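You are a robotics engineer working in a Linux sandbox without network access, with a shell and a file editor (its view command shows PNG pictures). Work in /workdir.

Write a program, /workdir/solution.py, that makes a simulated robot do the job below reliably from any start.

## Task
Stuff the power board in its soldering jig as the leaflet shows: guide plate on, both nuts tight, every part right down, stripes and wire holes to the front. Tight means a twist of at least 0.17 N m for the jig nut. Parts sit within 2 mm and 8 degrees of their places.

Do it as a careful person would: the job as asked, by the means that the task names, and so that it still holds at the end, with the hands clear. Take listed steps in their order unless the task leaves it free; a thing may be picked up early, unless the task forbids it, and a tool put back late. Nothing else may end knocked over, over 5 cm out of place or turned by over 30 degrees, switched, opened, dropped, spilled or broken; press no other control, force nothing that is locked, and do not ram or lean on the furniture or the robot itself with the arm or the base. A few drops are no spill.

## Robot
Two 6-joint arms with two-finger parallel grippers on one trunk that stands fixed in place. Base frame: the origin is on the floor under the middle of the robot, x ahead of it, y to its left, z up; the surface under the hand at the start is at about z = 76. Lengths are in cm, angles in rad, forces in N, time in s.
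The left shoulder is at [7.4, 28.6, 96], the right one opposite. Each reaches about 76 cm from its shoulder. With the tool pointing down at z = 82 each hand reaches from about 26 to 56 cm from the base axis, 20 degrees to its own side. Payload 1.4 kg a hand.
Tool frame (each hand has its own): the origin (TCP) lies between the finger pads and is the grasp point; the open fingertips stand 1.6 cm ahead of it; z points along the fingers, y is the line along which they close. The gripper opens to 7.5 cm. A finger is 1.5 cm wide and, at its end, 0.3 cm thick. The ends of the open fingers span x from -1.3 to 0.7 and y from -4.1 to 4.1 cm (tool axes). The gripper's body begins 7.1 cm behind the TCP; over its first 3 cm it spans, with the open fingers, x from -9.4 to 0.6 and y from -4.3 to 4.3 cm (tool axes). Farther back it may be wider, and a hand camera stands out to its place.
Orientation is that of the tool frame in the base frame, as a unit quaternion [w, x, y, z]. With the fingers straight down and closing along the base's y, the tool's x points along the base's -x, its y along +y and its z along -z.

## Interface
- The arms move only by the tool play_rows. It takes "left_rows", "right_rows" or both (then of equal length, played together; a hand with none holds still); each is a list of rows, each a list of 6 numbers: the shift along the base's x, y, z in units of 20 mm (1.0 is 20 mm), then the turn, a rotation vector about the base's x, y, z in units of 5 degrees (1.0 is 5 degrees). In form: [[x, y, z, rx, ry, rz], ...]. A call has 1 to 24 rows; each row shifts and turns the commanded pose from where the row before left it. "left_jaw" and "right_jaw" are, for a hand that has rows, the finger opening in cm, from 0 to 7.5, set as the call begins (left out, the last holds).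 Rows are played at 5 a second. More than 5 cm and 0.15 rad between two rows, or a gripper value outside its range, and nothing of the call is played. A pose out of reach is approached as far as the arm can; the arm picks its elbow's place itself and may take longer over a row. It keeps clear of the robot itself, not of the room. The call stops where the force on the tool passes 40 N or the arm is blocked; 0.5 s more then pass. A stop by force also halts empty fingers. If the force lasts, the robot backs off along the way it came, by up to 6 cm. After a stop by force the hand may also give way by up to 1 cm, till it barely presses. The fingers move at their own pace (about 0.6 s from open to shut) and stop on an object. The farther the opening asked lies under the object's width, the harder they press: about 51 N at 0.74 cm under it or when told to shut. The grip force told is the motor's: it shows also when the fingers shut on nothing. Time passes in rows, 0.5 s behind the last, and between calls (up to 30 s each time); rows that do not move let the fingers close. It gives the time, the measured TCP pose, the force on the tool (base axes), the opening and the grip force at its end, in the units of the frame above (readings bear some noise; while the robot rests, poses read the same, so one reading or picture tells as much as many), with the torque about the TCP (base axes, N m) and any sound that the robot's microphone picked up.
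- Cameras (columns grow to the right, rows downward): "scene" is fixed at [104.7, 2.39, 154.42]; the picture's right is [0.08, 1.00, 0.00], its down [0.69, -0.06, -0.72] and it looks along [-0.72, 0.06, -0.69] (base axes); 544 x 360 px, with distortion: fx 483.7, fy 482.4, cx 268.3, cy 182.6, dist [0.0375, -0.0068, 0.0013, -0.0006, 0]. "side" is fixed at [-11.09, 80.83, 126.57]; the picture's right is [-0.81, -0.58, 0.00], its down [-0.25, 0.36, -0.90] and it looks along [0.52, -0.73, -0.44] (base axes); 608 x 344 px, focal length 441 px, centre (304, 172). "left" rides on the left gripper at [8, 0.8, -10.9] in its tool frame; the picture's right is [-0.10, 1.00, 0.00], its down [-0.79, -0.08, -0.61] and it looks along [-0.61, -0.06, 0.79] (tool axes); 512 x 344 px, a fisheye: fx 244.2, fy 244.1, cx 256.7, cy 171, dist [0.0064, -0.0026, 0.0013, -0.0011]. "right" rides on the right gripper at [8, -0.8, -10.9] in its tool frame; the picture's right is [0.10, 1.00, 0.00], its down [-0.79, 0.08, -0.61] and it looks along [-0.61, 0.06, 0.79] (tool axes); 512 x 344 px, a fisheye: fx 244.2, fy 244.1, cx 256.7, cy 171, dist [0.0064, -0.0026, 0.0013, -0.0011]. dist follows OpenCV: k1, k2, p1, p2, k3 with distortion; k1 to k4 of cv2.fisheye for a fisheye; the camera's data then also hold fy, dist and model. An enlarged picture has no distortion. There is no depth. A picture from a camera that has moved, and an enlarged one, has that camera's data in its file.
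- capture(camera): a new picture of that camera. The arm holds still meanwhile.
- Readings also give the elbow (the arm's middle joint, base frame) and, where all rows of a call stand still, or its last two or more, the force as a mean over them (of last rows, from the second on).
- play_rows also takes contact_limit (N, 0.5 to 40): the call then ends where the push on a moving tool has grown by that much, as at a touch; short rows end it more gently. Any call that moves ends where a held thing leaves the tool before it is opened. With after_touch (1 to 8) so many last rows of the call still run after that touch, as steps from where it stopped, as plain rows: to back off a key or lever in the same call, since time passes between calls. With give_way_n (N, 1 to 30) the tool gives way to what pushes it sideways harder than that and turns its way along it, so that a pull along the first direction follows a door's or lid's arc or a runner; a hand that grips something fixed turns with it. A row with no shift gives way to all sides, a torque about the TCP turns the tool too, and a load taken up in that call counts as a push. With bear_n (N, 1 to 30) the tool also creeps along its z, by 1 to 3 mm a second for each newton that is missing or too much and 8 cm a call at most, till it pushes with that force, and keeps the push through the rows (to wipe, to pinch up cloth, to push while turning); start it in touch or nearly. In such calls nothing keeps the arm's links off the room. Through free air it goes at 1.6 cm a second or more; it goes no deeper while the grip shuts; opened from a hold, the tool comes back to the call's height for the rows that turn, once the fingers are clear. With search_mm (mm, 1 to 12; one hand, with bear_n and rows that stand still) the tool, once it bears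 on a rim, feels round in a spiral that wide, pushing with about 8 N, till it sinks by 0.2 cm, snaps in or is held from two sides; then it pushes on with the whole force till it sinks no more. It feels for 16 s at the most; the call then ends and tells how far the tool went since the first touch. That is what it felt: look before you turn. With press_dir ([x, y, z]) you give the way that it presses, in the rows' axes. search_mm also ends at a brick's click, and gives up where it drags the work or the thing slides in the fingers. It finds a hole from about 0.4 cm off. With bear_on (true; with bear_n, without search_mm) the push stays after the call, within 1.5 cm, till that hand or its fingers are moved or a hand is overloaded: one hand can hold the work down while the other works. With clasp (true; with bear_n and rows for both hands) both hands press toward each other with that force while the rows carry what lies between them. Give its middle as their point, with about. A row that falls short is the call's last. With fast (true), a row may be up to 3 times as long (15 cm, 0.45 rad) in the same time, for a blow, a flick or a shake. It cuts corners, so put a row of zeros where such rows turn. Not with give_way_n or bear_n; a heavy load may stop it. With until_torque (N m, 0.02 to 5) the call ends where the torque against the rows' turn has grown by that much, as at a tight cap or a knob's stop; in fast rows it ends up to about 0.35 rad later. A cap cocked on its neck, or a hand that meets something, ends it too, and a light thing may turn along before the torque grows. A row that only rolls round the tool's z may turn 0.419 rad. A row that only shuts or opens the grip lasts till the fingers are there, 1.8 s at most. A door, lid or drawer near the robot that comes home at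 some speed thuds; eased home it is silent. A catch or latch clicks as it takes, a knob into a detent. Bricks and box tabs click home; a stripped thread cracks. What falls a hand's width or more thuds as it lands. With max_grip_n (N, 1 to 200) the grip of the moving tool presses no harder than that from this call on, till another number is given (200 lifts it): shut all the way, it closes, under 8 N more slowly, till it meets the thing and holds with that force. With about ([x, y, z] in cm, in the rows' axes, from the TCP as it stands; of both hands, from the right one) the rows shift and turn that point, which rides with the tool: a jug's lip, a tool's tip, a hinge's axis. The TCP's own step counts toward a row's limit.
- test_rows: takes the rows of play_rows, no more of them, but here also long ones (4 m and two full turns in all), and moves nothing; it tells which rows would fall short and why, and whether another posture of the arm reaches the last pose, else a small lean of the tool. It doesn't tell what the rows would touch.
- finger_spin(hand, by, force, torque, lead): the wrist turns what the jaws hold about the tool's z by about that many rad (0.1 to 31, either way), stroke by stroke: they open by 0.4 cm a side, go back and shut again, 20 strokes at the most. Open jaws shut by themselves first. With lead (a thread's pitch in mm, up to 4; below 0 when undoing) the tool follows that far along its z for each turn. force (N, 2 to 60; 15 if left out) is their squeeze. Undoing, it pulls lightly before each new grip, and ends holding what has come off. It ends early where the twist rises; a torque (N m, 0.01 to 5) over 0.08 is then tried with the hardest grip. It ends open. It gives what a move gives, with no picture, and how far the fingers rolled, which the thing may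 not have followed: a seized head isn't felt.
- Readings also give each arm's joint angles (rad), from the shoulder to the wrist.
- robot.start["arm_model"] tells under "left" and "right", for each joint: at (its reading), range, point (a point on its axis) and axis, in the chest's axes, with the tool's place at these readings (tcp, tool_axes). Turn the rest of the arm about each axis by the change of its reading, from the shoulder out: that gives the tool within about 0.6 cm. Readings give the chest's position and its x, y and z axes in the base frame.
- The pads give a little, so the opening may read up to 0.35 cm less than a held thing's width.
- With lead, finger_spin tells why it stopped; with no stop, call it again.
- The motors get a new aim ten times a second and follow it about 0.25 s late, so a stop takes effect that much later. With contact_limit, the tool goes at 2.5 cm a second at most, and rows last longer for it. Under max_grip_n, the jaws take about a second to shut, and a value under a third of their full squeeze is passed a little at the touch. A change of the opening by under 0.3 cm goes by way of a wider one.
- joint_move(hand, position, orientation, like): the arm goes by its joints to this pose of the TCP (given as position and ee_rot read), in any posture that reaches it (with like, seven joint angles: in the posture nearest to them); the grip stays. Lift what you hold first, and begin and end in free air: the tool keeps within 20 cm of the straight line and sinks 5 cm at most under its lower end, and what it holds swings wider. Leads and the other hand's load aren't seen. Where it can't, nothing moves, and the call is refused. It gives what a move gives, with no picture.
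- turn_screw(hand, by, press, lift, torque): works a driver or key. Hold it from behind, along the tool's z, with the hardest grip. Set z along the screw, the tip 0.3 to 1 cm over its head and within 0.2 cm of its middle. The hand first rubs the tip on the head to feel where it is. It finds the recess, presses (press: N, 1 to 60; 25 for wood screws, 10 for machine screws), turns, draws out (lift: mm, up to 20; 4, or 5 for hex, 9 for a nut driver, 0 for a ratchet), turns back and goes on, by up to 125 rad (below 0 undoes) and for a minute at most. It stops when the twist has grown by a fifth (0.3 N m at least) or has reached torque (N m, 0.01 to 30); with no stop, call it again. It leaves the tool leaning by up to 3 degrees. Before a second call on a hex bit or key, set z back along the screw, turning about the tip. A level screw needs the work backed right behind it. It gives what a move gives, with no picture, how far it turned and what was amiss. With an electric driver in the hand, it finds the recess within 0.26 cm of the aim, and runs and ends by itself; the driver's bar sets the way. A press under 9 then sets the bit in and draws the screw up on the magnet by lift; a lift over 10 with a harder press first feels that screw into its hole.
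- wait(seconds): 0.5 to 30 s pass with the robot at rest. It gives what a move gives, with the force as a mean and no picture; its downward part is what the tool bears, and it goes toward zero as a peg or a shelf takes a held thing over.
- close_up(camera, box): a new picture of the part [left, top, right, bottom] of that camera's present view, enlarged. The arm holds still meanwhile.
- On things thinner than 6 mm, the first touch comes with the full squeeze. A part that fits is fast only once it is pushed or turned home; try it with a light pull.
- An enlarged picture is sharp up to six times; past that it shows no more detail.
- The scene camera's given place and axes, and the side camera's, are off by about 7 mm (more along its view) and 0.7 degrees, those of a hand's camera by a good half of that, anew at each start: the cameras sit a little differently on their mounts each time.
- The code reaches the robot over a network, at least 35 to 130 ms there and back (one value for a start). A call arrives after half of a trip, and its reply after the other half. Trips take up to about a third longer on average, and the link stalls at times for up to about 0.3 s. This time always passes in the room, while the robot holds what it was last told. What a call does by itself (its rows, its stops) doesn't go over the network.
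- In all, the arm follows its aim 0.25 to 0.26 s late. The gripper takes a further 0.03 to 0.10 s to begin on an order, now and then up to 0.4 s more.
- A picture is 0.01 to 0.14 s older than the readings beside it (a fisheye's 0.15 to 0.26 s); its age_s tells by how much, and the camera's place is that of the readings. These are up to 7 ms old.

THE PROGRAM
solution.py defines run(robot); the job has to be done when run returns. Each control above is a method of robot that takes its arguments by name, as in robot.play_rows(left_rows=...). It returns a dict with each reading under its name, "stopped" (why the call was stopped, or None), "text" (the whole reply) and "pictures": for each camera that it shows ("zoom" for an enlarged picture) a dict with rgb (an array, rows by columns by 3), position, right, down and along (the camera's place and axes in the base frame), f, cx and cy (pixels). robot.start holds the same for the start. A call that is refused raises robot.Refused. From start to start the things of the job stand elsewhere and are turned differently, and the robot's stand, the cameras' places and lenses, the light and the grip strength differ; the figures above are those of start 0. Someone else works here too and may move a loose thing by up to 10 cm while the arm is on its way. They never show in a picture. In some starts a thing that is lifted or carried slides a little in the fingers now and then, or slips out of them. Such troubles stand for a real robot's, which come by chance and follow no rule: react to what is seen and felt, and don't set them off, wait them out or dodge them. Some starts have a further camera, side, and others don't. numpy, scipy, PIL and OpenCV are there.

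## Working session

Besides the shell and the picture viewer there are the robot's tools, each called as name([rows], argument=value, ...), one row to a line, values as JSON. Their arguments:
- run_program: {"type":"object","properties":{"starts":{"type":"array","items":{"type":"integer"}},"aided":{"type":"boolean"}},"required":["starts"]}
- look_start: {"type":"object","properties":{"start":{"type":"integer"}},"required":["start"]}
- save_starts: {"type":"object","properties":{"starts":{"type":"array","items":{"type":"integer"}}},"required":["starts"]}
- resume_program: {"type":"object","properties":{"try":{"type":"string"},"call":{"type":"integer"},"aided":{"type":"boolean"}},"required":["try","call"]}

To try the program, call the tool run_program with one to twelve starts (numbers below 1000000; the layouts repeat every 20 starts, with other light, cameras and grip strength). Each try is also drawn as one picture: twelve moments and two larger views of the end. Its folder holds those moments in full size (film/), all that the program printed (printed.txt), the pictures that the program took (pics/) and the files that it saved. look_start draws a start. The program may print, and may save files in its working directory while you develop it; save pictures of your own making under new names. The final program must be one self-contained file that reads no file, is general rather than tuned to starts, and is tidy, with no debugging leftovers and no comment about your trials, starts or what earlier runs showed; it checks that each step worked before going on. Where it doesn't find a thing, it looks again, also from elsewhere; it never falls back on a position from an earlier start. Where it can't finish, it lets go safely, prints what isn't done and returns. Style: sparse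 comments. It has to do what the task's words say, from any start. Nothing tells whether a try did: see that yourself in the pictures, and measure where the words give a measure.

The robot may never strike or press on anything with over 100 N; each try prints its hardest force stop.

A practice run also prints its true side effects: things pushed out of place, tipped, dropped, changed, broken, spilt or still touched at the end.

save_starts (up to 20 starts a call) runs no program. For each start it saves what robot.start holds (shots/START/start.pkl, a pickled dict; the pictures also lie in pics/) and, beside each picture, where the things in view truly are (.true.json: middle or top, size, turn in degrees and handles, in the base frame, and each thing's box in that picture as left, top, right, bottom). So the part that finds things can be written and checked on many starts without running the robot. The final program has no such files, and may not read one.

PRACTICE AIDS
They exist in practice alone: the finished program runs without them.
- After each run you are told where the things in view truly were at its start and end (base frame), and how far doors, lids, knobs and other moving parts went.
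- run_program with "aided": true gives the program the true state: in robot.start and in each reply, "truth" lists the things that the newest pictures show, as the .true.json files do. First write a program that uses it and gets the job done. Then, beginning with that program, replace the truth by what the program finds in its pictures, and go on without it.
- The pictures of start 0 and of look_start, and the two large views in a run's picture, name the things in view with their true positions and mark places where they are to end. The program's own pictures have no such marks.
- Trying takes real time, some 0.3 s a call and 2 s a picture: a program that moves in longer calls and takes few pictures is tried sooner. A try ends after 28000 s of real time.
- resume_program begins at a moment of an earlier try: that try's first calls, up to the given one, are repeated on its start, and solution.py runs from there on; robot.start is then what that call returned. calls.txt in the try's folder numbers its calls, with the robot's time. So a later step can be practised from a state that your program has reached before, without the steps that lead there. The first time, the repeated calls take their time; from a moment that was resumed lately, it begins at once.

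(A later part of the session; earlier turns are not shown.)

```bash
cd /workdir && cat src/a_geom.py src/a_look.py
```

```text
import copy
import itertools

import cv2
import numpy as np
from numpy.linalg import inv, norm
from scipy.spatial.transform import Rotation

DOWN = np.diag([-1.0, 1.0, -1.0])


def rot(vector):
    return cv2.Rodrigues(np.array(vector, float))[0]


def rotvec(R):
    return Rotation.from_matrix(R).as_rotvec()


def rx(degrees):
    return rot([np.radians(degrees), 0, 0])


def ry(degrees):
    return rot([0, np.radians(degrees), 0])


def rz(degrees):
    return rot([0, 0, np.radians(degrees)])


def pose(p=(0, 0, 0), R=np.eye(3)):
    T = np.eye(4)
    T[:3, :3], T[:3, 3] = R, p
    return T


def nudge(v):
    return pose(v[:3], rot(v[3:]))


def gap(A, B):
    """Shift and turn that take pose A to pose B, in A's axes."""
    D = inv(A) @ B
    return np.r_[D[:3, 3], rotvec(D[:3, :3])]


def apply(T, X):
    return np.asarray(X, float) @ T[:3, :3].T + T[:3, 3]


def raised(T, height):
    return pose((0, 0, height)) @ T


def levelled(T):
    return pose(T[:3, 3], rz(yaw_of(T)))


def apart(A, B):
    return norm(A[:2, 3] - B[:2, 3])


def yaw_of(T):
    return np.degrees(np.arctan2(T[1, 0] - T[0, 1], T[0, 0] + T[1, 1]))


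def tilt_of(T):
    return np.degrees(np.arccos(np.clip(T[2, 2], -1, 1)))


# An edge model has a row for each point: place, tangent, and the sign of the step in brightness toward the
# tangent's right as seen from the camera (0 if unknown). Outlines run so that their right is outward.
# A sign of size COLOUR stands for a step in how much a pixel has of the thing's colour.
COLOUR = 2


def signed(edges, sign):
    return np.c_[edges[:, :6], np.full(len(edges), sign)]


def line(a, b, n, sign=0):
    a, b = np.array(a, float), np.array(b, float)
    t = (np.arange(n)[:, None] + 1) / (n + 1)
    return np.c_[a + (b - a) * t, np.tile(np.r_[(b - a) / norm(b - a), sign], (n, 1))]


def corners(x, y, w, h, z):
    return np.array([(x + i * w / 2, y + j * h / 2, z) for i, j in ((-1, -1), (1, -1), (1, 1), (-1, 1))])


def outline(x, y, w, h, z, sign=0, step=0.3):
    c = corners(x, y, w, h, z)
    return np.vstack([line(c[i - 1], c[i], max(2, int(norm(c[i] - c[i - 1]) / step)), sign) for i in range(4)])


def ring(x, y, r, z, sign=0, n=24):
    a = np.arange(n) * 2 * np.pi / n
    return np.c_[x + r * np.cos(a), y + r * np.sin(a), z + 0 * a, -np.sin(a), np.cos(a), 0 * a, sign + 0 * a]


def facing(edges, eye):
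    """Which points of a level outline belong to a wall that the eye sees from outside."""
    return ((eye[:2] - edges[:, :2]) * np.c_[edges[:, 4], -edges[:, 3]]).sum(1) > 0


def lowered(edges, depth):
    return edges - np.outer(np.broadcast_to(depth, len(edges)), [0, 0, 1, 0, 0, 0, 0])


def unblocked(edges, eye, blocks):
    """The points that the eye sees past some upright blocks, each given as (x, y, length, width, top)."""
    bounds = np.array([[(x - w / 2 - 0.15, y - h / 2 - 0.15, -1), (x + w / 2 + 0.15, y + h / 2 + 0.15, top + 0.1)]
                       for x, y, w, h, top in blocks])
    X = edges[:, None, None, :3]
    t = (bounds - X) / (eye - X + 1e-9)
    enter, leave = t.min(2).max(2), t.max(2).min(2)
    return edges[~((enter < leave) & (leave > 0)).any(1)]


def prism(eye, w, h, top, foot, round_=False, step=0.15):
    """Silhouette of an upright block or cylinder, and the edges inside it."""
    if round_:
        rim = ring(0, 0, w / 2, top, n=int(np.pi * w / step))
        half = np.arccos(min(w / 2 / norm(eye[:2]), 1))
        posts = [(w / 2 * np.cos(a), w / 2 * np.sin(a)) for a in np.arctan2(eye[1], eye[0]) + np.array([-half, half])]
        sides = [line((*posts[0], top), (*posts[0], foot), 10), line((*posts[1], foot), (*posts[1], top), 10)]
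    else:
        rim = outline(0, 0, w, h, top, step=step)
        c = corners(0, 0, w, h, top)
        seen = [eye[0] < -w / 2, eye[1] < -h / 2, eye[0] > w / 2, eye[1] > h / 2]
        down = np.array([0, 0, foot - top])
        sides = [line(*((c[i], c[i] + down) if seen[(i + 1) % 4] else (c[i] + down, c[i])), 10)
                 for i in range(4) if seen[i] != seen[(i + 1) % 4]]
    near = facing(rim, eye)
    return np.vstack([lowered(rim, near * (top - foot))] + sides), rim[near]


# Colours relative to the fingers' grey: red against green, yellow against blue, brightness.
PALETTE = [("grey", (-0.05, -0.07, 0.19)), ("grey", (-0.03, -0.05, 0.28)), ("grey", (-0.04, -0.03, 0.08)),
           ("black", (0.0, 0.0, -0.03)), ("black", (0.0, 0.05, -0.15)), ("black", (0.15, 0.05, -0.1)),
           ("bench", (-0.27, 0.0, 0.06)), ("bench", (-0.2, 0.05, -0.05)),
           ("green", (-0.55, 0.0, 0.15)), ("green", (-0.9, 0.05, 0.1)), ("green", (-0.3, -0.02, 0.22)),
           ("green", (-0.55, 0.2, 0.05)),
           ("khaki", (0.03, 0.25, 0.22)), ("khaki", (0.04, 0.3, 0.12)),
           ("brown", (0.3, 0.2, 0.05)), ("brown", (0.38, 0.3, -0.05)), ("brown", (0.2, 0.12, 0.08)),
           ("pink", (0.18, 0.05, 0.23)), ("pink", (0.25, 0.12, 0.18)),
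           ("red", (1.05, 0.55, 0.1)), ("orange", (0.75, 0.73, 0.15)),
           ("yellow", (0.24, 0.75, 0.17)),
           ("blue", (-0.25, -0.65, 0.1)), ("blue", (-0.05, -0.35, 0.03))]

# The inner edge, tip and outer edge of a finger in tool axes, y measured from its pad.
FINGER = [((-2.29, 0.01, -0.43), (-0.55, 0, 1.6), 10), ((-0.55, 0, 1.6), (0.45, 0, 1.6), 6),
          ((0.48, 0.02, 1.67), (0.55, 0.17, 1.67), 3), ((0.6, 0.305, 1.42), (0.58, 0.84, -1.48), 10)]
FINGER_HULLS = [[(0.65, 0.3, 1.67), (0.5, 0, 1.67), (-0.55, 0, 1.6), (-2.3, 0, -0.4), (0.8, 0.75, -1.5), (0.8, 0, -1.5)],
                [(-2.3, 0, -0.4), (0.8, 0.75, -1.5), (0.8, 0, -1.5), (1.1, 2.6, -5), (1.1, 2.6, -7), (1.1, 0, -7), (-7, 0.2, -6)]]
GRIPPER_BODY = [(x, y, z) for x in (-9, 1.0) for y in (-5.5, 5.5) for z in (-6.9, -9)]
PAD = np.array([-0.2, 0, 1.2])


def finger_edges(opening):
    left = [line(*[np.multiply(p, (1, -1, 1)) - (0, opening / 2, 0) for p in (b, a)], n, 1) for a, b, n in FINGER]
    right = [line(*[np.add(p, (0, opening / 2, 0)) for p in (a, b)], n, 1) for a, b, n in FINGER]
    return np.vstack(left + right) * [1, 1, 1, 1, 1, 1, -1]


def hold(point, lean):
    """A grasp in a thing's axes: the fingers close along its length and the camera is at its front."""
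    return pose(point, rz(90) @ ry(-lean) @ DOWN)


def inside(x, y, cx, cy, w, h):
    return (abs(x - cx) < w / 2) & (abs(y - cy) < h / 2)


# The kit. Each thing's axes: x along its length, -y to its front, z up.

WINDOWS = {
    "two-way terminal": [(-7.2, -5.1)],
    "three-way terminal": [(-2.4, -5.1), (2.4, -5.1), (7.2, -5.1)],
    "relay": [(-8.0, -2.2), (-4.4, -2.2), (4.4, -2.2), (8.0, -2.2)],
    "small capacitor": [(4.4, 1.0), (7.8, 1.0)],
    "film capacitor": [(-8.0, 0.6), (-4.2, 0.6)],
    "ring choke": [(-2.0, 4.8)],
    "transformer": [(-7.2, 4.0)],
    "large capacitor": [(3.0, 4.5), (7.4, 4.5)],
}
SIZES = {"two-way terminal": (1.8, 1.4, 2.1), "three-way terminal": (2.4, 1.4, 2.1), "relay": (2.0, 1.6, 2.1),
         "small capacitor": (1.6, 1.6, 2.5), "film capacitor": (2.6, 1.2, 2.2), "ring choke": (2.8, 1.6, 3.3),
         "transformer": (4.2, 3.5, 3.1), "large capacitor": (2.5, 2.5, 3.5), "nut": (2.4, 2.4, 0.8)}
ROUND = ("small capacitor", "large capacitor")
STUDS = [(-11.4, 0.0), (11.4, 1.8)]
SINK = (0.0, 1.2, 3.4, 1.4)
HANDLE = (0.0, -2.0, 3.0, 1.4)
# Heights above the guide plate's top, once that is on.
BOARD_TOP, FOAM_TOP, MAT_TOP, TIGHT_NUT_TOP = -0.7, -2.2, -2.7, 1.2
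PIN = 0.5


class Large:
    cell, extent, levels, enough = 0.3, 15.5, (0,), 0.2
    hang, looks, place = 3.0, (5.0, 2.2), None

    def image(self, view):
        return view.contrast(*self.colours)

    def hide(self, view, T):
        view.hide(T, self.rim[:, :3], 4)
        x, y, w, h, top = self.blocks[0]
        view.hide(T, np.vstack([corners(x, y, w, h, 0), corners(x, y, w, h, top)]))

    def match(self, view, T, slack, level=False):
        """Refines a pose that is within about slack cm of the thing's. Gives None if the thing isn't there."""
        turn = 0.03 * slack + 0.005
        spread = np.r_[[slack] * 3, [0.003 if level else turn] * 2, turn]
        reach = min(20.0, slack * view.f / max(T[2, 3], 10))
        guesses = [T]
        if reach > 5:
            guesses.append(view.fit(T, self.border, spread, np.geomspace(reach, 4, 4), self.image(view) * 30)[0])
        T, _ = max((view.fit(T, self.edges, spread, (4, 2.5, 1.5, 1.5), view.redness) for T in guesses), key=lambda fit: fit[1])
        T, share = view.fit(T, self.edges, (1, 1, 1, 0.03, 0.03, 0.03) if level else spread, (1.5,), view.redness)
        view.covariance = view.covariance * self.doubt ** 2
        return T if share > 0.6 and view.points > 40 else None

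    def match_held(self, view, T):
        seen = self.match(view, T, 0.5)
        return self.match(view, T, 2.0) if seen is None else seen

    def seek(self, view, centre, radius, yaws):
        """Searches a view for the thing lying level near a point."""
        for height in (0, 1.5, -1.5):
            fits, turns = [], (0, 180)[:1 + (np.ptp(yaws) > 180)]
            for T, turn in itertools.product(view.scan(self, centre + (0, 0, height), radius, yaws)[:1], turns):
                fit = self.match(view, view.world @ T @ pose(R=rz(turn)), 2.0)
                if fit is not None:
                    fits.append((view.points, fit))
            if fits:
                return self.match(view, max(fits, key=lambda f: f[0])[1], 0.3)
        return None


class Plate(Large):
    name, colours, doubt = "guide plate", ("khaki",), 2
    length, grasp = HANDLE[2], hold((*HANDLE[:2], 2.3), 0)
    openings = [(x, y, SIZES[k][0] + 0.08, SIZES[k][1] + 0.08, k in ROUND) for k in WINDOWS for x, y in WINDOWS[k]]
    openings.append((0.0, 1.2, 3.78, 1.78, False))
    rims = np.vstack([ring(x, y, w / 2, 0, 1) if round_ else outline(x, y, w, h, 0, 1) for x, y, w, h, round_ in openings])
    rim = outline(0, 0, 24.4, 13.4, 0, -1, 0.6)

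    def __init__(self):
        self.blocks = [(*HANDLE, 2.2)]

    def edges(self, eye):
        return unblocked(np.vstack([self.rims, lowered(self.rim, 0.4 * facing(self.rim, eye))]), eye, self.blocks)

    def border(self, eye):
        rim = signed(self.rim, -COLOUR)
        return unblocked(np.vstack([signed(self.rims[::2], COLOUR), rim, rim]), eye, self.blocks)

    def stencil(self, x, y):
        holes = np.any([inside(x, y, *o[:4]) for o in self.openings], axis=0)
        return 2.0 * (inside(x, y, 0, 0, 24.4, 13.4) & ~holes) - inside(x, y, 0, 0, 25.4, 14.4)


class Board(Large):
    name, colours, doubt = "board", ("green",), 2
    length, grasp = SINK[2], hold((*SINK[:2], 2.7), 6)
    legs = {"two-way terminal": [(-0.4, 0), (0.4, 0)], "three-way terminal": [(-0.75, 0), (0, 0), (0.75, 0)],
            "relay": corners(0, 0, 1.2, 0.8, 0)[:, :2], "small capacitor": [(0, -0.375), (0, 0.375)],
            "film capacitor": [(-1, 0), (1, 0)], "ring choke": corners(0, 0, 1.8, 0.8, 0)[:, :2],
            "transformer": corners(0, 0, 2.0, 2.5, 0)[:, :2], "large capacitor": [(0, -0.5), (0, 0.5)]}
    pads = np.vstack([ring(x + i, y + j, 0.23, 0, -1, 6) for k, pins in legs.items() for x, y in WINDOWS[k] for i, j in pins])
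    rim = outline(0, 0, 20, 13, 0)
    blocks = [(*SINK, 2.6)]

    def edges(self, eye):
        return unblocked(np.vstack([self.pads, lowered(self.rim, 0.16 * facing(self.rim, eye))]), eye, self.blocks)

    def border(self, eye):
        return signed(self.rim, -COLOUR)

    def stencil(self, x, y):
        return 2.0 * (inside(x, y, 0, 0, 20, 13) & ~inside(x, y, *SINK)) - inside(x, y, 0, 0, 22, 15)


class Jig(Large):
    name, colours, doubt = "jig", ("brown",), 5
    rim = outline(0, 0, 24.96, 14.96, 0)
    label = np.vstack([outline(0, -7.15, 6, 0.5, 0, -1, 0.2), line((3, -7.3, 0), (3, -7, 0), 14, -1),
                       line((-3, -7, 0), (-3, -7.3, 0), 14, -1)])

    def edges(self, eye):
        return np.vstack([signed(self.rim[~facing(self.rim, eye + (0, -2, 0))], -COLOUR), self.label])

    def border(self, eye):
        foot = lowered(self.rim, 1.7 * facing(self.rim, eye))
        return np.vstack([signed(foot[::2], -COLOUR), signed(self.label[-28:], COLOUR)])

    def stencil(self, x, y):
        frame = inside(x, y, 0, 0, 25, 15) & ~inside(x, y, 0, 0, 19.4, 12.4) & ~inside(x, y, 0, -7.15, 6, 0.6)
        return 2.0 * frame - (inside(x, y, 0, 0, 27, 17) & ~inside(x, y, 0, 0, 16, 9))


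class Block:
    """A small thing. Its origin is the middle of its top."""
    cell, enough, round_, depth, looks = 0.1, 0.5, False, 0.8, (3.0, 1.5)
    yaws, yaw_spread, likely = np.arange(-75, 76, 15), 0.15, (24, 0, 0)

    def __init__(self, name, *colours):
        self.name, self.colours = name, colours
        self.length, self.width, self.height = SIZES[name]
        self.extent = np.hypot(self.length, self.width) / 2 + 0.5
        self.levels, self.hang, self.rests = (0, -self.height), self.height + 0.7, FOAM_TOP + self.height

    def at(self, place):
        piece = copy.copy(self)
        piece.place = place
        return piece

    def pinch(self, lean):
        """A grasp with the fingertips' lowest corner a set depth under the top."""
        return hold((0, 0, 0.7 * np.sin(np.radians(lean - 12)) - self.depth), lean) @ pose(-PAD)

    def hide(self, view, T):
        top = ring(0, 0, self.length / 2, 0, n=12)[:, :3] if self.round_ else corners(0, 0, self.length, self.width, 0)
        view.hide(T, np.vstack([top, top - (0, 0, self.height + 0.5)]))

    def image(self, view):
        return view.contrast(*self.colours)

    def stencil(self, x, y):
        return 2.0 * inside(x, y, 0, 0, self.length, self.width) - inside(x, y, 0, 0, self.length + 0.8, self.width + 0.8)

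    def border(self, eye):
        return signed(prism(eye, self.length, self.width, 0, -self.height, self.round_)[0], -COLOUR)

    def edges(self, eye):
        return np.vstack(prism(eye, self.length - 0.04, self.width - 0.04, -0.01, 0.01 - self.height))

    def marked(self, view, T):
        """Whether the colours tell it from other things of a like outline."""
        return True

    def fit(self, view, T, spread, sunk=0.0):
        """Refines a pose, of which the lowest cm may be sunk out of sight. Gives None if the thing isn't there."""
        def shown(model):
            return lambda eye: (lambda edges: edges[edges[:, 2] > sunk - self.height - 0.1])(model(eye))

        prior, colour, pixels, slack = T, view.contrast(*self.colours) * 30, view.f / max(T[2, 3], 5), max(spread[:2])
        if slack > 0.3:
            T, _ = view.fit(T, shown(self.border), spread, np.geomspace(max(slack * pixels, 3), 3, 3), colour)
        T, share = view.fit(T, shown(self.edges), spread, (max(0.2 * pixels, 3), 3, 2, 1.5), colour, 3, prior)
        return T if share > 0.65 and view.points > 20 else None

    def match(self, view, T, slack, height=0.4):
        T = self.fit(view, T, (slack, slack, height, 0.002, 0.002, self.yaw_spread))
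        return T if T is not None and self.marked(view, T) else None

    def match_held(self, view, T):
        turn = self.yaw_spread if self.round_ else 0.008
        seen = self.fit(view, T, (0.1, 0.2, 0.12, 0.02, 0.006, turn))
        return self.fit(view, T, (0.2, 0.6, 0.6, 0.15, 0.02, turn)) if seen is None else seen


class Terminal(Block):
    """A block with wire holes in its front."""

    def __init__(self, name, holes, *colours):
        super().__init__(name, *colours)
        front = pose((0, -self.width / 2, 0), rx(90))
        rims = np.vstack([outline(x, -0.7, 0.4, 0.56, 0, 1, 0.14) for x in holes])
        self.holes = np.c_[apply(front, rims[:, :3]), rims[:, 3:6] @ front[:3, :3].T, rims[:, 6]]
        self.spots = np.array([[(x, -self.width / 2, z) for x in holes] for z in (-0.7, -1.5)])

    def shows_front(self, eye):
        return bool(eye[1] < -0.3 * norm(eye))

    def edges(self, eye):
        body = prism(eye, self.length - 0.04, self.width - 0.04, -0.01, 0.06 - self.height)
        return np.vstack([*body] + [self.holes] * self.shows_front(eye))

    def marked(self, view, T):
        holes, wall = view.sample(view.project(T, self.spots))[..., 1]
        return not self.shows_front(inv(T)[:3, 3]) or (holes < 0.85 * wall).all()


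class Choke(Block):
    depth, enough = 1.3, 0.35
    MIDDLE, CORE, WINDING = np.array([0, 0, -1.4]), 0.75, 0.45

    def __init__(self, *args):
        super().__init__(*args)
        self.levels = (-0.7, -1.6)

    def stencil(self, x, y):
        return 2.0 * inside(x, y, 0, 0, 2.2, 1.0) - inside(x, y, 0, 0, 3.2, 2.0)

    def border(self, eye):
        return self.edges(eye)

    def edges(self, eye):
        base = signed(prism(eye, self.length - 0.03, self.width - 0.04, -2.33, 0.01 - self.height)[0], 1)
        toward = (eye - base[:, :3]) / norm(eye - base[:, :3], axis=1, keepdims=True)
        passing = base[:, None, :3] + toward[:, None] * np.arange(0, 4, 0.2)[:, None] - self.MIDDLE
        base = base[(np.hypot(norm(passing[..., ::2], axis=2) - self.CORE, passing[..., 1]) > 0.65).all(1)]
        a = np.radians(np.arange(-20, 201, 8))
        out, along = np.c_[np.cos(a), 0 * a, np.sin(a)], np.c_[-np.sin(a), 0 * a, np.cos(a)]
        core = self.MIDDLE + self.CORE * out
        side = np.cross(along, eye - core)
        side *= np.sign((side * out).sum(1, keepdims=True)) / norm(side, axis=1, keepdims=True)
        return np.vstack([base, np.c_[core + self.WINDING * side, np.cross(eye - core, side), np.full(len(a), -COLOUR)]])

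    def marked(self, view, T):
        return view.share_of(T, line((-1.3, -0.8, -2.5), (1.3, -0.8, -2.5), 12), "black", "bench", "brown") > 0.6


class Can(Block):
    """An upright capacitor with a bright top in a dark rim, and a stripe down its front."""
    round_, enough, depth, yaws = True, 0.3, 1.1, np.zeros(1)

    def __init__(self, name, disc, stripe, *colours):
        super().__init__(name, *colours)
        self.disc, self.stripe, self.levels = disc, stripe, (0,)

    def image(self, view):
        brightness = np.log(view.smooth[..., 0] + 10)
        bright = np.clip(5 * (brightness - cv2.GaussianBlur(brightness, (0, 0), 5)), -1, 1)
        return np.where(view.where("grey", "blue", "black"), bright, 0)

    def stencil(self, x, y):
        r = np.hypot(x, y)
        return 1.0 * (abs(r - self.disc + 0.2) < 0.15) - (abs(r - (self.disc + self.length / 2) / 2) < 0.09)

    def border(self, eye):
        disc = ring(0, 0, self.disc, 0, -1, 40)
        return disc[(disc[:, 1] > 0) | (abs(disc[:, 0]) > self.stripe + 0.05)]

    def edges(self, eye):
        r = self.length / 2
        rim = ring(0, 0, r - 0.02, -0.05, 1, 40)
        x, y = self.stripe, -np.sqrt(r ** 2 - self.stripe ** 2)
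        stripe = [line((-x, y, -0.3), (-x, y, -self.height), 12, -1), line((x, y, -self.height), (x, y, -0.3), 12, -1),
                  line((-x, y, -self.height), (x, y, -self.height), 6, -1)]
        return np.vstack([self.border(eye), rim[~facing(rim, eye)]] + stripe * int(eye[1] < -abs(eye[0]) / 2))

    def marked(self, view, T):
        wall = np.vstack([ring(0, 0, self.length / 2, z) for z in (-0.3, -0.7, -1.1)])
        wall = wall[facing(wall, inv(T)[:3, 3]) & (abs(wall[:, 0]) > self.stripe + 0.1)]
        return view.share_of(T, np.vstack([wall, ring(0, 0, self.disc + 0.1, 0)]), *self.colours) > 0.3


class Knurled(Block):
    round_, depth, yaws, yaw_spread, likely = True, 0.25, np.zeros(1), 0.002, (-2, -7, 0)

    def __init__(self, *args):
        super().__init__(*args)
        self.hang, self.rests = TIGHT_NUT_TOP + 1, MAT_TOP + TIGHT_NUT_TOP

    def stencil(self, x, y):
        r = np.hypot(x, y)
        return 2.0 * (r < 1.2) - (r < 1.6)

    def edges(self, eye):
        top, foot = ring(0, 0, 1.228, -0.05, n=48), ring(0, 0, 1.246, -0.86, n=48)
        return np.vstack([top[~facing(top, eye)], foot[facing(foot, eye)], ring(0, 0, 0.316, 0, 1)])


NUT = Knurled("nut", "yellow", "khaki")
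PARTS = [Terminal("two-way terminal", (-0.41, 0.41), "grey"), Terminal("three-way terminal", (-0.74, 0, 0.74), "green", "bench"),
         Block("relay", "orange", "red"), Can("small capacitor", 0.587, 0.305, "blue"), Block("film capacitor", "yellow"),
         Choke("ring choke", "orange", "yellow", "red"), Block("transformer", "blue"),
         Can("large capacitor", 1.04, 0.48, "black", "brown", "bench")]
```

```bash
cd /workdir && cat src/b_view.py; for s in 3 4 12 15; do echo == $s; grep -E "firm stroke|nut started|nut done|TROUBLE" runs/025_start$s/log.txt | cut -c1-220 | head -40; done
```

```text
class View:
    """An undistorted picture from a hand's camera. Poses given to it map a thing's axes to the camera's."""

    def __init__(self, picture):
        self.rgb = picture["rgb"]
        self.f = picture["f"]
        self.centre = np.array([picture["cx"], picture["cy"]])
        self.size = np.array(self.rgb.shape[1::-1])
        self.smooth = cv2.GaussianBlur(self.rgb.astype(np.float32), (0, 0), 0.7)
        self.hidden = np.zeros(self.rgb.shape[:2], np.uint8)

    def project(self, T, X):
        Y = apply(T, X)
        return Y[..., :2] / np.maximum(Y[..., 2:], 0.5) * self.f + self.centre

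    def hide(self, T, X, margin=3):
        hull = cv2.convexHull(np.clip(self.project(T, X), -5000, 5000).astype(np.int32))
        cv2.fillConvexPoly(self.hidden, hull, 1)
        cv2.polylines(self.hidden, [hull], True, 1, 2 * margin)

    def shows(self, u, margin=3):
        inside = ((u > margin) & (u < self.size - 1 - margin)).all(-1)
        i = np.clip(np.rint(u), 0, self.size - 1).astype(int)
        return inside & (self.hidden[i[..., 1], i[..., 0]] == 0)

    def sample(self, u, image=None):
        u = np.asarray(u, np.float32)
        flat = u.reshape(-1, 2)
        flat = np.resize(flat, (len(flat) // 1024 + 1, 1024, 2))
        image = self.smooth if image is None else image
        out = cv2.remap(image, flat, None, cv2.INTER_LINEAR, borderMode=cv2.BORDER_REPLICATE)
        return out.reshape((-1,) + image.shape[2:])[:u.size // 2].reshape(u.shape[:-1] + image.shape[2:])

    def normals(self, T, edges):
        u = self.project(T, edges[:, :3])
        t = self.project(T, edges[:, :3] + 0.01 * edges[:, 3:6]) - u
        t /= norm(t, axis=1, keepdims=True) + 1e-9
        return u, np.c_[-t[:, 1], t[:, 0]]

    def find_edges(self, T, edges, reach, colour=None, least=2.0):
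        """For each model point, the strongest step in the picture along its normal."""
        u, n = self.normals(T, edges)
        s = np.arange(-reach - 1, reach + 1.01, 0.5)
        t = np.c_[n[:, 1], -n[:, 0]]
        spots = u[:, None, None] + n[:, None, None] * s[:, None, None] + t[:, None, None] * np.array([-1.5, 0, 1.5])[:, None]
        profile = self.sample(spots).mean(2)
        if colour is not None:
            profile = np.where(np.abs(edges[:, 6:, None]) == COLOUR, self.sample(spots, colour).mean(2)[..., None], profile)
        step = profile[:, 2:] - profile[:, :-2]
        power = norm(step, axis=2) * (step.sum(2) * edges[:, 6:] >= 0)
        s = s[1:-1]
        k = np.arange(len(u))
        i = np.argmax((power * np.exp(-0.5 * (s / reach) ** 2))[:, 1:-1], axis=1) + 1
        for _ in range(2):
            i = np.clip(i + (power[k, i + 1] > power[k, i]) - (power[k, i - 1] > power[k, i]), 1, len(s) - 2)
        a, b, c = power[k, i - 1], power[k, i], power[k, i + 1]
        d = s[i] + 0.5 * np.clip(0.5 * (a - c) / np.minimum(a - 2 * b + c, -1e-6), -1, 1)
        seen = self.shows(u)
        found = u + n * d[:, None]
        return found, n, seen, seen & (b > least) & self.shows(found)

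    def fit(self, T, model, spread, reaches=(6, 3, 1.5), colour=None, least=2.0, prior=None):
        """Moves T till the model's edges lie on the picture's. Returns it with the share of points that agree."""
        prior = T if prior is None else prior
        weight = 1 / np.maximum(np.asarray(spread, float), 1e-6)
        for reach in reaches:
            edges = model(inv(T)[:3, 3]) if callable(model) else model
            found, n, seen, good = self.find_edges(T, edges, reach, colour, least)
            X, found, n = edges[good, :3], found[good], n[good]
            for _ in range(4):
                Y = apply(T, X)
                miss = ((Y[:, :2] / Y[:, 2:] * self.f + self.centre - found) * n).sum(1)
                g = np.c_[n, -(n * Y[:, :2]).sum(1) / Y[:, 2]] * self.f / Y[:, 2:] @ T[:3, :3]
                J = np.c_[g, np.cross(X, g)]
                w = 1 / (1 + (miss / max(0.5, reach / 3)) ** 2) / max(0.7, reach / 3) ** 2
                H = J.T @ (J * w[:, None]) + np.diag(weight ** 2)
                T = T @ nudge(-np.linalg.solve(H, J.T @ (w * miss) + weight ** 2 * gap(prior, T)))
        self.covariance = inv(H)
        self.points = int((np.abs(miss) < 1).sum())
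        return T, self.points / max(seen.sum(), 12)

    def balance(self, grey):
        """Sorts the pixels by colour, given how the grey of the fingers looks."""
        c = self.smooth / (grey / grey.mean()).astype(np.float32)
        self.redness = np.maximum(c[..., 0] - c[..., 1], 0)
        total = c.sum(2) + 10
        self.tint = np.dstack([3 * (c[..., 0] - c[..., 1]) / total,
                               3 * ((c[..., 0] + c[..., 1]) / 2 - c[..., 2]) / total,
                               0.2 * np.log(total / (grey.sum() + 10), dtype=np.float32)])
        tints = np.array([t for _, t in PALETTE], np.float32)
        self.labels = np.argmax(self.tint @ tints.T - (tints ** 2).sum(1) / 2, axis=2)

    def where(self, *colours):
        return np.isin([name for name, _ in PALETTE], colours)[self.labels] & (self.hidden == 0)

    def share_of(self, T, points, *colours):
        """The share of these points in sight that have one of the colours."""
        u = self.project(T, points[:, :3])
        u = np.rint(u[self.shows(u)]).astype(int)
        return self.where(*colours)[u[:, 1], u[:, 0]].sum() / max(len(u), 1)

    def contrast(self, *colours):
        """+1 on these colours, -1 on others, 0 where the view is hidden."""
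        return cv2.GaussianBlur(2 * self.where(*colours).astype(np.float32) - (self.hidden == 0), (0, 0), 1.0)

    def scan(self, thing, centre, radius, yaws):
        """Level poses at the centre's height where the view is like a thing's stencil of +1 and -1, the best first."""
        n, m = int(radius / thing.cell), int(thing.extent / thing.cell)
        grid = np.stack(np.meshgrid(*[np.arange(-n - m, n + m + 1) * thing.cell] * 2), -1)
        X, image, layers = np.dstack([grid, 0 * grid[..., 0]]) + centre, thing.image(self), []
        for level in thing.levels:
            u = self.project(self.world, X + (0, 0, level))
            layers.append(self.sample(u, image) * (self.shows(u) & (apply(self.world, X)[..., 2] > 1)))
        top, scores = cv2.GaussianBlur(np.min(layers, 0).astype(np.float32), (0, 0), 3 * thing.cell), []
        for yaw in yaws:
            local = grid[n:-n, n:-n] @ rz(yaw)[:2, :2]
            form = thing.stencil(local[..., 0], local[..., 1]).astype(np.float32)
            form /= 2 * np.where(form > 0, (form > 0).sum(), (form < 0).sum())
            scores.append(cv2.matchTemplate(top, form, cv2.TM_CCORR))
        best = np.max(scores, 0)
        peaks = np.argwhere((best > thing.enough) & (best == cv2.dilate(best, np.ones((15, 15)))))
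        return [pose(X[j + m, i + m], rz(yaws[np.argmax([s[j, i] for s in scores])]))
                for j, i in sorted(peaks, key=lambda p: -best[tuple(p)])]
== 3
[125 199s] nut started left (10, 100, -120)
[185 316s] firm stroke 1.4539618009222863 0.08 50.0 2.3 219.37358920765945 None
[191 332s] firm stroke 1.3862669603130655 -0.12 49.1 2.28 128.20113291567912 stopped in row 15 (left hand): the torque grew by the amount asked; the commanded pose is now the measured one
[200 348s] firm stroke 1.3630402704093143 -0.17 48.0 2.33 78.66144513932025 stopped in row 4 (left hand): the torque grew by the amount asked; the commanded pose is now the measured one
[203 352s] nut done
[228 394s] nut started right (18, 110, -35)
[352 588s] firm stroke 1.4414758194411235 -0.19 50.5 2.32 46.699849397084904 stopped in row 15 (right hand): the torque grew by the amount asked; the commanded pose is now the measured one
[360 605s] firm stroke 1.4321311640803316 0.11 51.3 2.36 142.59443753358852 None
[369 623s] firm stroke 1.3661035655830744 0.16 0.0 1.66 145.08086298578266 None
[378 641s] firm stroke 1.3903715259281029 -0.19 45.3 2.29 115.20659869893677 stopped in row 12 (right hand): the torque grew by the amount asked; the commanded pose is now the measured one
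[386 652s] firm stroke 1.3585825096073165 -0.1 45.4 2.29 9.682374049603709 stopped in row 5 (right hand): the torque grew by the amount asked; the commanded pose is now the measured one
[389 656s] nut done
== 4
[130 203s] nut started left (10, 100, -120)
[184 316s] firm stroke 1.4706744471205297 0.15 57.7 2.28 219.10790268666977 None
[193 340s] firm stroke 1.4211431319800027 0.02 55.3 2.28 216.30096003828362 stopped in row 19 (left hand): the torque grew by the amount asked; the commanded pose is now the measured one
[199 350s] firm stroke 1.3686042985807205 -0.23 57.8 2.29 2.569330979249912 stopped in row 4 (left hand): the torque grew by the amount asked; the commanded pose is now the measured one
[202 354s] nut done
[275 503s] TROUBLE a nut isn't where it was
[453 930s] TROUBLE a nut isn't where it was
[453 930s] nut done
[457 936s] TROUBLE a ring choke isn't where it was
[459 939s] TROUBLE a ring choke isn't where it was
== 12
[164 279s] nut started left (10, 100, -120)
[219 392s] firm stroke 1.4711985762397433 0.09 50.5 2.31 219.55935943158394 None
[226 411s] firm stroke 1.4139468191416853 -0.13 47.8 2.29 125.0766325552296 stopped in row 15 (left hand): the torque grew by the amount asked; the commanded pose is now the measured one
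[233 424s] firm stroke 1.3802240344737697 -0.3 48.6 2.32 79.14871909392986 stopped in row 4 (left hand): the torque grew by the amount asked; the commanded pose is now the measured one
[236 428s] nut done
[258 470s] nut started right (25, 110, -40)
[369 654s] firm stroke 1.4552919881966915 0.13 46.1 2.28 149.5014223574185 None
[378 674s] firm stroke 1.4128464473019022 0.14 40.9 2.29 149.22856348416553 None
[386 686s] firm stroke 1.3589248515048666 -0.22 51.3 2.29 6.351761585376565 stopped in row 5 (right hand): the torque grew by the amount asked; the commanded pose is now the measured one
[395 702s] firm stroke 1.3753730208912458 -0.1 0.2 1.73 110.61629394891294 stopped in row 12 (right hand): the held thing left the tool; the commanded pose is now the measured one
[404 720s] firm stroke 1.3653496706364336 -0.1 0.1 2.02 108.3715803670111 stopped in row 11 (right hand): the held thing left the tool; the commanded pose is now the measured one
[413 735s] firm stroke 1.369406634816471 -0.09 0.0 1.73 77.58935955904408 stopped in row 4 (right hand): the held thing left the tool; the commanded pose is now the measured one
[421 749s] firm stroke 1.3674421725578583 -0.16 3.6 1.96 66.89946495290755 stopped in row 20 (right hand): the held thing left the tool; the commanded pose is now the measured one
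[429 759s] firm stroke 1.3665963720618777 -0.24 46.5 2.29 -0.6245907739323115 stopped in row 4 (right hand): the torque grew by the amount asked; the commanded pose is now the measured one
[437 774s] firm stroke 1.3592032491689992 0.05 32.2 2.31 73.3679160529518 stopped in row 20 (right hand): the held thing left the tool; the commanded pose is now the measured one
[445 785s] firm stroke 1.36280961747633 -0.24 51.9 2.3 2.3257434105989887 stopped in row 4 (right hand): the torque grew by the amount asked; the commanded pose is now the measured one
[454 802s] firm stroke 1.3522037626208174 0.07 0.1 1.7 146.14748414250548 None
[463 822s] firm stroke 1.361089184581374 0.12 0.1 1.67 150.04302921871275 None
[471 834s] firm stroke 1.3659391064448414 -0.1 0.2 2.01 29.96549572647676 stopped in row 11 (right hand): the held thing left the tool; the commanded pose is now the measured one
[479 848s] firm stroke 1.3683971383501472 -0.07 32.5 2.29 71.1933299097601 stopped in row 20 (right hand): the held thing left the tool; the commanded pose is now the measured one
[487 862s] firm stroke 1.3585967833405448 -0.09 0.0 2.01 67.10840758528118 stopped in row 20 (right hand): the held thing left the tool; the commanded pose is now the measured one
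[495 876s] firm stroke 1.3700610332952579 -0.1 1.2 1.56 50.93441396045266 stopped in row 18 (right hand): the held thing left the tool; the commanded pose is now the measured one
[503 889s] firm stroke 1.3611852421592658 -0.12 0.0 1.99 40.36526468782762 stopped in row 13 (right hand): the held thing left the tool; the commanded pose is now the measured one
[512 907s] firm stroke 1.3712121106179183 0.13 0.1 1.73 148.6187688358217 None
[521 924s] firm stroke 1.3712121106179183 -0.11 2.3 1.72 86.53784001239856 None
[530 943s] firm stroke 1.4095397909499354 0.15 0.1 1.68 136.02516359848045 None
[539 961s] firm stroke 1.4095397909499354 0.12 0.0 1.71 104.82844197482954 None
[548 982s] firm stroke 1.4095397909499354 0.13 0.1 1.66 140.67596611594806 None
[557 1002s] firm stroke 1.4095397909499354 0.12 0.1 1.72 150.6455358684934 None
[566 1021s] firm stroke 1.4095397909499354 0.09 0.0 1.76 150.51581171293657 None
[573 1039s] firm stroke 1.4095397909499354 0.09 0.0 1.73 150.0593061759353 None
[580 1056s] firm stroke 1.4095397909499354 0.14 0.0 1.75 150.36275919654935 None
[587 1073s] firm stroke 1.4095397909499354 0.08 0.0 1.76 150.0811632398884 None
[596 1093s] firm stroke 1.4095397909499354 0.09 0.1 1.72 149.6992073167392 None
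[605 1112s] firm stroke 1.4095397909499354 0.1 0.1 1.72 149.66784136129186 None
[613 1130s] firm stroke 1.4095397909499354 0.08 0.0 1.75 150.2701402230058 None
[621 1148s] firm stroke 1.4095397909499354 0.05 0.0 1.74 149.86083207513562 None
[629 1167s] firm stroke 1.4095397909499354 0.07 0.0 1.75 150.30906052939935 None
[636 1184s] firm stroke 1.4095397909499354 0.11 0.1 1.71 149.66769199057802 None
[643 1202s] firm stroke 1.4095397909499354 0.07 0.1 1.73 149.7564191020913 None
== 15
[113 184s] nut started left (10, 100, -125)
[168 304s] firm stroke 1.4271847898176304 0.1 57.9 2.36 224.62584628912117 None
[173 319s] firm stroke 1.36412009049522 -0.14 56.8 2.34 65.53787537612095 stopped in row 19 (left hand): the torque grew by the amount asked; the commanded pose is now the measured one
[182 343s] firm stroke 1.3484571176044398 0.69 57.8 2.35 220.52465036323258 None
[191 367s] firm stroke 1.3528601435507852 0.69 57.6 2.38 220.95376945156968 None
[198 383s] firm stroke 1.3540828438370909 -0.1 5.6 1.94 82.05887616229947 stopped in row 4 (left hand): the held thing left the tool; the commanded pose is now the measured one
[208 407s] firm stroke 1.3426390108944588 0.95 58.5 2.38 217.9802923407504 None
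[215 429s] firm stroke 1.3569043172721251 0.97 57.6 2.35 218.06314892333444 None
[223 447s] firm stroke 1.3539637071143602 -0.02 0.0 1.76 118.20181782377337 stopped in row 13 (left hand): the held thing left the tool; the commanded pose is now the measured one
[230 461s] firm stroke 1.359183109328029 -0.09 0.1 1.71 71.2279962236995 stopped in row 20 (left hand): the held thing left the tool; the commanded pose is now the measured one
[235 468s] firm stroke 1.3482345701845162 -0.23 56.3 2.3 -0.02151857067809715 stopped in row 4 (left hand): the torque grew by the amount asked; the commanded pose is now the measured one
[241 480s] firm stroke 1.355380430744674 -0.03 35.0 2.28 72.69752927938512 stopped in row 20 (left hand): the held thing left the tool; the commanded pose is now the measured one
[247 488s] firm stroke 1.350383426408328 -0.02 57.6 2.31 0.5306988506714276 stopped in row 4 (left hand): the torque grew by the amount asked; the commanded pose is now the measured one
[255 499s] firm stroke 1.3702625155140993 -0.19 58.5 2.34 4.971897676871166 stopped in row 4 (left hand): the torque grew by the amount asked; the commanded pose is now the measured one
[258 503s] nut done
[282 546s] nut started right (25, 100, -35)
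[410 743s] firm stroke 1.4784937022319724 0.15 57.5 2.27 133.3118920221001 None
[419 762s] firm stroke 1.4450779149695876 0.19 57.3 2.39 133.38038769029464 None
[428 781s] firm stroke 1.4180140817709912 0.48 56.6 2.32 132.6702037538717 None
[436 793s] firm stroke 1.3721325552013894 -0.26 56.9 2.36 2.3564583884514008 stopped in row 4 (right hand): the torque grew by the amount asked; the commanded pose is now the measured one
[445 809s] firm stroke 1.3807881031410005 0.7 55.3 2.3 128.50584136944804 None
[454 829s] firm stroke 1.37226908746662 -0.1 0.2 2.0 131.7408758937153 stopped in row 18 (right hand): the held thing left the tool; the commanded pose is now the measured one
[463 848s] firm stroke 1.3712481896560575 0.6 52.9 2.29 131.81299422876498 None
[472 865s] firm stroke 1.368296950782792 -0.02 0.2 1.66 67.69432166385482 stopped in row 1 (right hand): the held thing left the tool; the commanded pose is now the measured one
[480 882s] firm stroke 1.3696331611814117 0.42 53.0 2.29 133.58959426037364 None
[489 902s] firm stroke 1.3707271005457216 0.46 34.8 2.18 132.76170058808367 None
[497 919s] firm stroke 1.3776437315133592 -0.28 56.9 2.31 75.08092096201061 stopped in row 4 (right hand): the torque grew by the amount asked; the commanded pose is now the measured one
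[505 933s] firm stroke 1.3736412716901896 -0.04 57.6 2.3 71.26736441768402 stopped in row 4 (right hand): the torque grew by the amount asked; the commanded pose is now the measured one
[508 937s] nut done
[514 946s] TROUBLE a ring choke isn't where it was
```

```bash
cd /workdir && ls runs | tr '\n' ' ' | cut -c1-2500; echo; grep -l -E "slipped|left the tool" runs/*/log.txt runs/*/printed.txt 2>/dev/null | tr '\n' ' '; echo; grep -h -o -E "(crack|thud|click)[a-z ]*" runs/*/log.txt | sort | uniq -c; grep -E "slipped" runs/*/printed.txt | cut -c1-200
```

```text
002_start11 003_start0 004_start0 005_start0 006_start0 007_start0 008_start0 009_start1 009_start2 009_start3 009_start4 009_start5 009_start6 009_start7 009_start8 010_start0 011_start0 011_start1 011_start2 011_start3 012_start3 013_start3 014_start3 015_start3 016_start0 016_start1 016_start2 016_start3 016_start4 016_start5 016_start6 016_start7 017_start1 017_start2 017_start3 017_start4 017_start6 018_start2 019_start1 020_start0 020_start1 020_start2 020_start3 020_start5 020_start7 021_start0 022_start0 023_start0 024_start1 024_start12 024_start15 024_start3 024_start4 024_start5 024_start6 024_start7 025_start0 025_start1 025_start10 025_start12 025_start13 025_start15 025_start3 025_start4 025_start5 025_start6 025_start7 025_start9 

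runs/024_start12/log.txt runs/024_start15/log.txt runs/024_start3/log.txt runs/024_start4/log.txt runs/025_start12/log.txt runs/025_start15/log.txt runs/025_start5/log.txt runs/020_start1/printed.txt runs/020_start7/printed.txt runs/024_start15/printed.txt runs/025_start5/printed.txt 
runs/020_start1/printed.txt:Trying again: the nut slipped out of the fingers
runs/020_start7/printed.txt:Trying again: the guide plate slipped out of the fingers
runs/024_start15/printed.txt:[296 551s] TROUBLE the nut slipped out of the fingers
runs/025_start5/printed.txt:[305 465s] TROUBLE the transformer slipped out of the fingers
```

```bash
cd /workdir && ls runs/025_start12 | grep -v -E "^(d|o)[0-9]{4}" ; grep -E "^\[[0-9]+ [0-9]+s\] stroke" runs/025_start15/log.txt | cut -c1-120 | head -30; grep -E "^\[[0-9]+ [0-9]+s\] stroke" runs/025_start12/log.txt | cut -c1-120 | head -30
```

```text
calls.txt
film
film.png
log.txt
moves.pkl
pics
printed.txt
solution.py
[119 196s] stroke 1.929095491539826 0.09 27.2 2.36
[125 208s] stroke 1.8700246811632724 0.09 17.6 2.3
[132 222s] stroke 1.8138380988623766 0.11 26.2 2.35
[137 233s] stroke 1.74472937277082 0.09 28.9 2.4
[142 244s] stroke 1.6856049725282247 0.06 28.0 2.39
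[147 256s] stroke 1.623029938821233 0.12 22.6 2.32
[153 268s] stroke 1.5651975486479444 0.12 19.6 2.35
[158 279s] stroke 1.4913779491828194 0.09 27.2 2.37
[290 558s] stroke 1.9313803855330747 0.19 24.3 2.35
[298 570s] stroke 1.9025624518762783 0.11 28.2 2.36
[306 582s] stroke 1.8764212752355434 0.09 22.2 2.33
[314 594s] stroke 1.8300508690682022 0.05 26.5 2.36
[322 606s] stroke 1.8021920918979504 0.13 22.6 2.32
[330 618s] stroke 1.7652661582616105 0.15 25.7 2.37
[338 630s] stroke 1.725876135914774 0.1 0.0 2.04
[346 642s] stroke 1.7278036640482526 0.09 26.2 2.37
[354 654s] stroke 1.6997918138190755 0.1 20.0 2.34
[362 666s] stroke 1.6547975862044808 0.13 26.1 2.42
[370 678s] stroke 1.6078711749155588 0.1 0.1 2.07
[378 690s] stroke 1.6120203929101677 0.12 22.4 2.33
[385 701s] stroke 1.5815038396095247 0.13 28.0 2.39
[393 713s] stroke 1.5419673193805892 0.15 23.9 2.34
[401 725s] stroke 1.5153599175061458 0.17 28.5 2.38
[169 289s] stroke 1.9500584966159664 0.07 20.2 2.41
[175 301s] stroke 1.9020657923524453 0.08 20.3 2.38
[180 311s] stroke 1.8391099811160245 0.1 18.6 2.35
[188 325s] stroke 1.7752400206656773 0.09 15.2 2.33
[193 336s] stroke 1.7156572028474955 0.08 18.9 2.35
[201 349s] stroke 1.6607351946116466 0.07 18.8 2.33
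[206 360s] stroke 1.5959751488505276 0.1 18.6 2.34
[211 370s] stroke 1.5351765584973123 0.07 18.7 2.32
[266 483s] stroke 1.9340937102514175 0.15 25.4 2.45
[274 496s] stroke 1.8850845904319158 0.13 18.2 2.37
[281 507s] stroke 1.8615889005231168 0.13 18.8 2.34
[289 520s] stroke 1.8237277295108072 0.14 24.4 2.42
[297 533s] stroke 1.7945379754850563 0.14 18.8 2.39
[305 546s] stroke 1.737969076159203 0.17 18.1 2.36
[313 558s] stroke 1.7108890963278895 0.13 16.1 2.37
[321 571s] stroke 1.684583717678322 0.13 20.0 2.41
[329 584s] stroke 1.6482316227291562 0.13 20.5 2.39
[337 596s] stroke 1.6124097148541807 0.1 19.7 2.39
[345 609s] stroke 1.5721009751092367 0.07 15.9 2.31
[353 622s] stroke 1.5365001526959645 0.12 14.9 2.35
[360 635s] stroke 1.4991689975208686 0.12 15.8 2.34
```

```bash
cd /workdir && for r in 020_start1 020_start7 024_start15 025_start5; do echo == $r; grep -n -B14 -A3 -m1 -E "TROUBLE the .* slipped|left the tool" runs/$r/log.txt | cut -c1-330; done; cat runs/025_start12/printed.txt | cut -c1-300 | tail -20
```

```text
== 020_start1
== 020_start7
== 024_start15
286-[283 534s] observe right [ 0.06 -0.02 -0.03 -0.04  0.01 -0.07] 210
287-[283 534s] sight_small ('nut', array([  4.08, -10.65,  -1.45,   0.  ,   0.  ,   0.  ]))
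288-[284 536s] go ('right', array([35.15,  5.75, 80.63]), 'miss', array([-0.12,  0.1 ,  0.09,  0.3 ,  0.02, -0.24]))
289-[285 536s] observe right [-0.05 -0.05 -0.05 -0.09  0.04  0.04] 162
290-[285 536s] sight_small ('nut', array([  4.09, -10.99,  -1.17,   0.  ,   0.  ,   0.  ]))
291-[286 538s] go ('right', array([34.81,  5.74, 79.4 ]), 'miss', array([-0.21,  0.21, -0.08, -0.  ,  0.12,  0.14]))
292-[287 539s] settle (True, 1, array([ 0.04, -0.11, -0.08, -0.27,  0.19,  0.16]))
293-[288 540s] grip ((0,), 2.37, 57.8)
294-[289 542s] go ('right', array([34.79,  5.83, 85.82]), 'miss', array([-0.01, -0.13,  0.4 , -0.01,  0.  , -0.01]))
295-[290 542s] load nut [ 0.02  0.28 -0.25  0.48 -0.05  0.  ] 0.93 55
296-[291 546s] go ('right', array([47.96, -2.29, 85.82]), 'miss', array([-0.27,  0.34, -0.03, -0.2 , -0.11,  0.63]))
297-[292 546s] load nut [-0.01  0.16 -0.13  0.27  0.01  0.  ] 0.98 56
298-[292 546s] observe right [ 0.01  0.09 -0.04  0.27 -0.14 -0.14] 302
299-[293 548s] go ('right', array([48.03, -2.35, 84.25]), 'miss', array([ 0.12,  0.35, -0.04, -0.01, -0.65,  0.29]))
300:[296 551s] CALL play_rows {} ['stopped in row 2 (right hand): the held thing left the tool; the commanded pose is now the measured one']
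301-[296 551s] TROUBLE the nut slipped out of the fingers
302-[297 556s] go ('right', array([ 26., -44.,  95.]), 'miss', array([ 0.23,  0.03,  0.32, -0.57, -0.88, -0.16]))
303-[298 560s] go ('left', array([38., 13., 90.]), 'miss', array([ 0.55,  0.09,  1.08,  1.1 , -1.64,  0.36]))
== 025_start5
482-[294 445s] go ('right', array([47.38,  6.16, 81.86]), 'miss', array([0., 0., 0., 0., 0., 0.]))
483-[295 447s] grip ((2.27,), 2.27, 0.4)
484-[296 448s] go ('right', array([47.36,  6.14, 84.33]), 'miss', array([ 0.03,  0.01,  0.18,  0.03, -0.11, -0.01]))
485-[297 448s] observe right [-0.06  0.03 -0.1   0.03  0.14  0.  ] 376
486-[297 448s] small c right 24 09990000 [ 0.04 -0.04  0.09 -0.2 ]
487-[297 448s] take_stock 0
488-[298 453s] go ('right', array([ 26., -44.,  95.]), 'miss', array([ 0.34,  0.  ,  0.17, -0.51, -0.88,  0.36]))
489-[299 458s] go ('left', array([52.19, -7.92, 84.43]), 'miss', array([ 0.2 ,  0.09,  0.38, -0.12, -0.53,  0.9 ]))
490-[300 458s] sight_small ('transformer', array([18.62,  5.7 ,  1.46,  0.  ,  0.  ,  0.31]))
491-[301 460s] go ('left', array([51.98, -7.93, 83.2 ]), 'miss', array([ 0.01, -0.24,  0.1 , -0.61, -0.21,  0.04]))
492-[302 460s] sight_small ('transformer', array([18.68,  5.87,  1.47,  0.  ,  0.  ,  0.95]))
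493-[303 462s] go ('left', array([52.15, -8.  , 81.7 ]), 'miss', array([-0.07, -0.05,  0.18,  0.05, -0.  , -0.05]))
494-[303 462s] settle (True, 0, array([-0.07, -0.05,  0.18,  0.05, -0.  , -0.05]))
495-[304 463s] grip ((0,), 4.18, 54.8)
496:[305 465s] TROUBLE the transformer slipped out of the fingers
497-[306 466s] CALL play_rows {} ['stopped in row 2 (left hand): the held thing left the tool; the commanded pose is now the measured one']
498-[306 466s] go ('left', array([26., 44., 95.]), 'miss', array([-25.98,  51.86,   8.12,  -1.45,  41.39,  -2.37]))
499-[307 469s] go ('right', array([ 44. , -10. ,  90.5]), 'miss', array([ 5.64,  9.62, -0.96, -0.95, -0.29,  0.01]))
[670 1261s] TROUBLE a nut won't go tight
Traceback (most recent call last):
  File "solution.py", line 1443, in run
    script(job)
    ~~~~~~^^^^^
  File "solution.py", line 1524, in script
    for stud in STUDS: attempt(job, job.fit_nut, stud); tell('nut done')
                       ~~~~~~~^^^^^^^^^^^^^^^^^^^^^^^^
  File "solution.py", line 1511, in attempt
    try: return step(*args)
                ~~~~^^^^^^^
  File "solution.py", line 1301, in fit_nut
    self.persist(self.start_nut, axis, *room)
    ~~~~~~~~~~~~^^^^^^^^^^^^^^^^^^^^^^^^^^^^^
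  File "solution.py", line 1161, in persist
    return step(*args)
  File "solution.py", line 1237, in start_nut
    nut = min(self.pieces(NUT), key=lambda piece: (self.doubts(piece), apart(piece.place, axis)))
ValueError: min() iterable argument is empty
[670 1261s] END wall 4897
```

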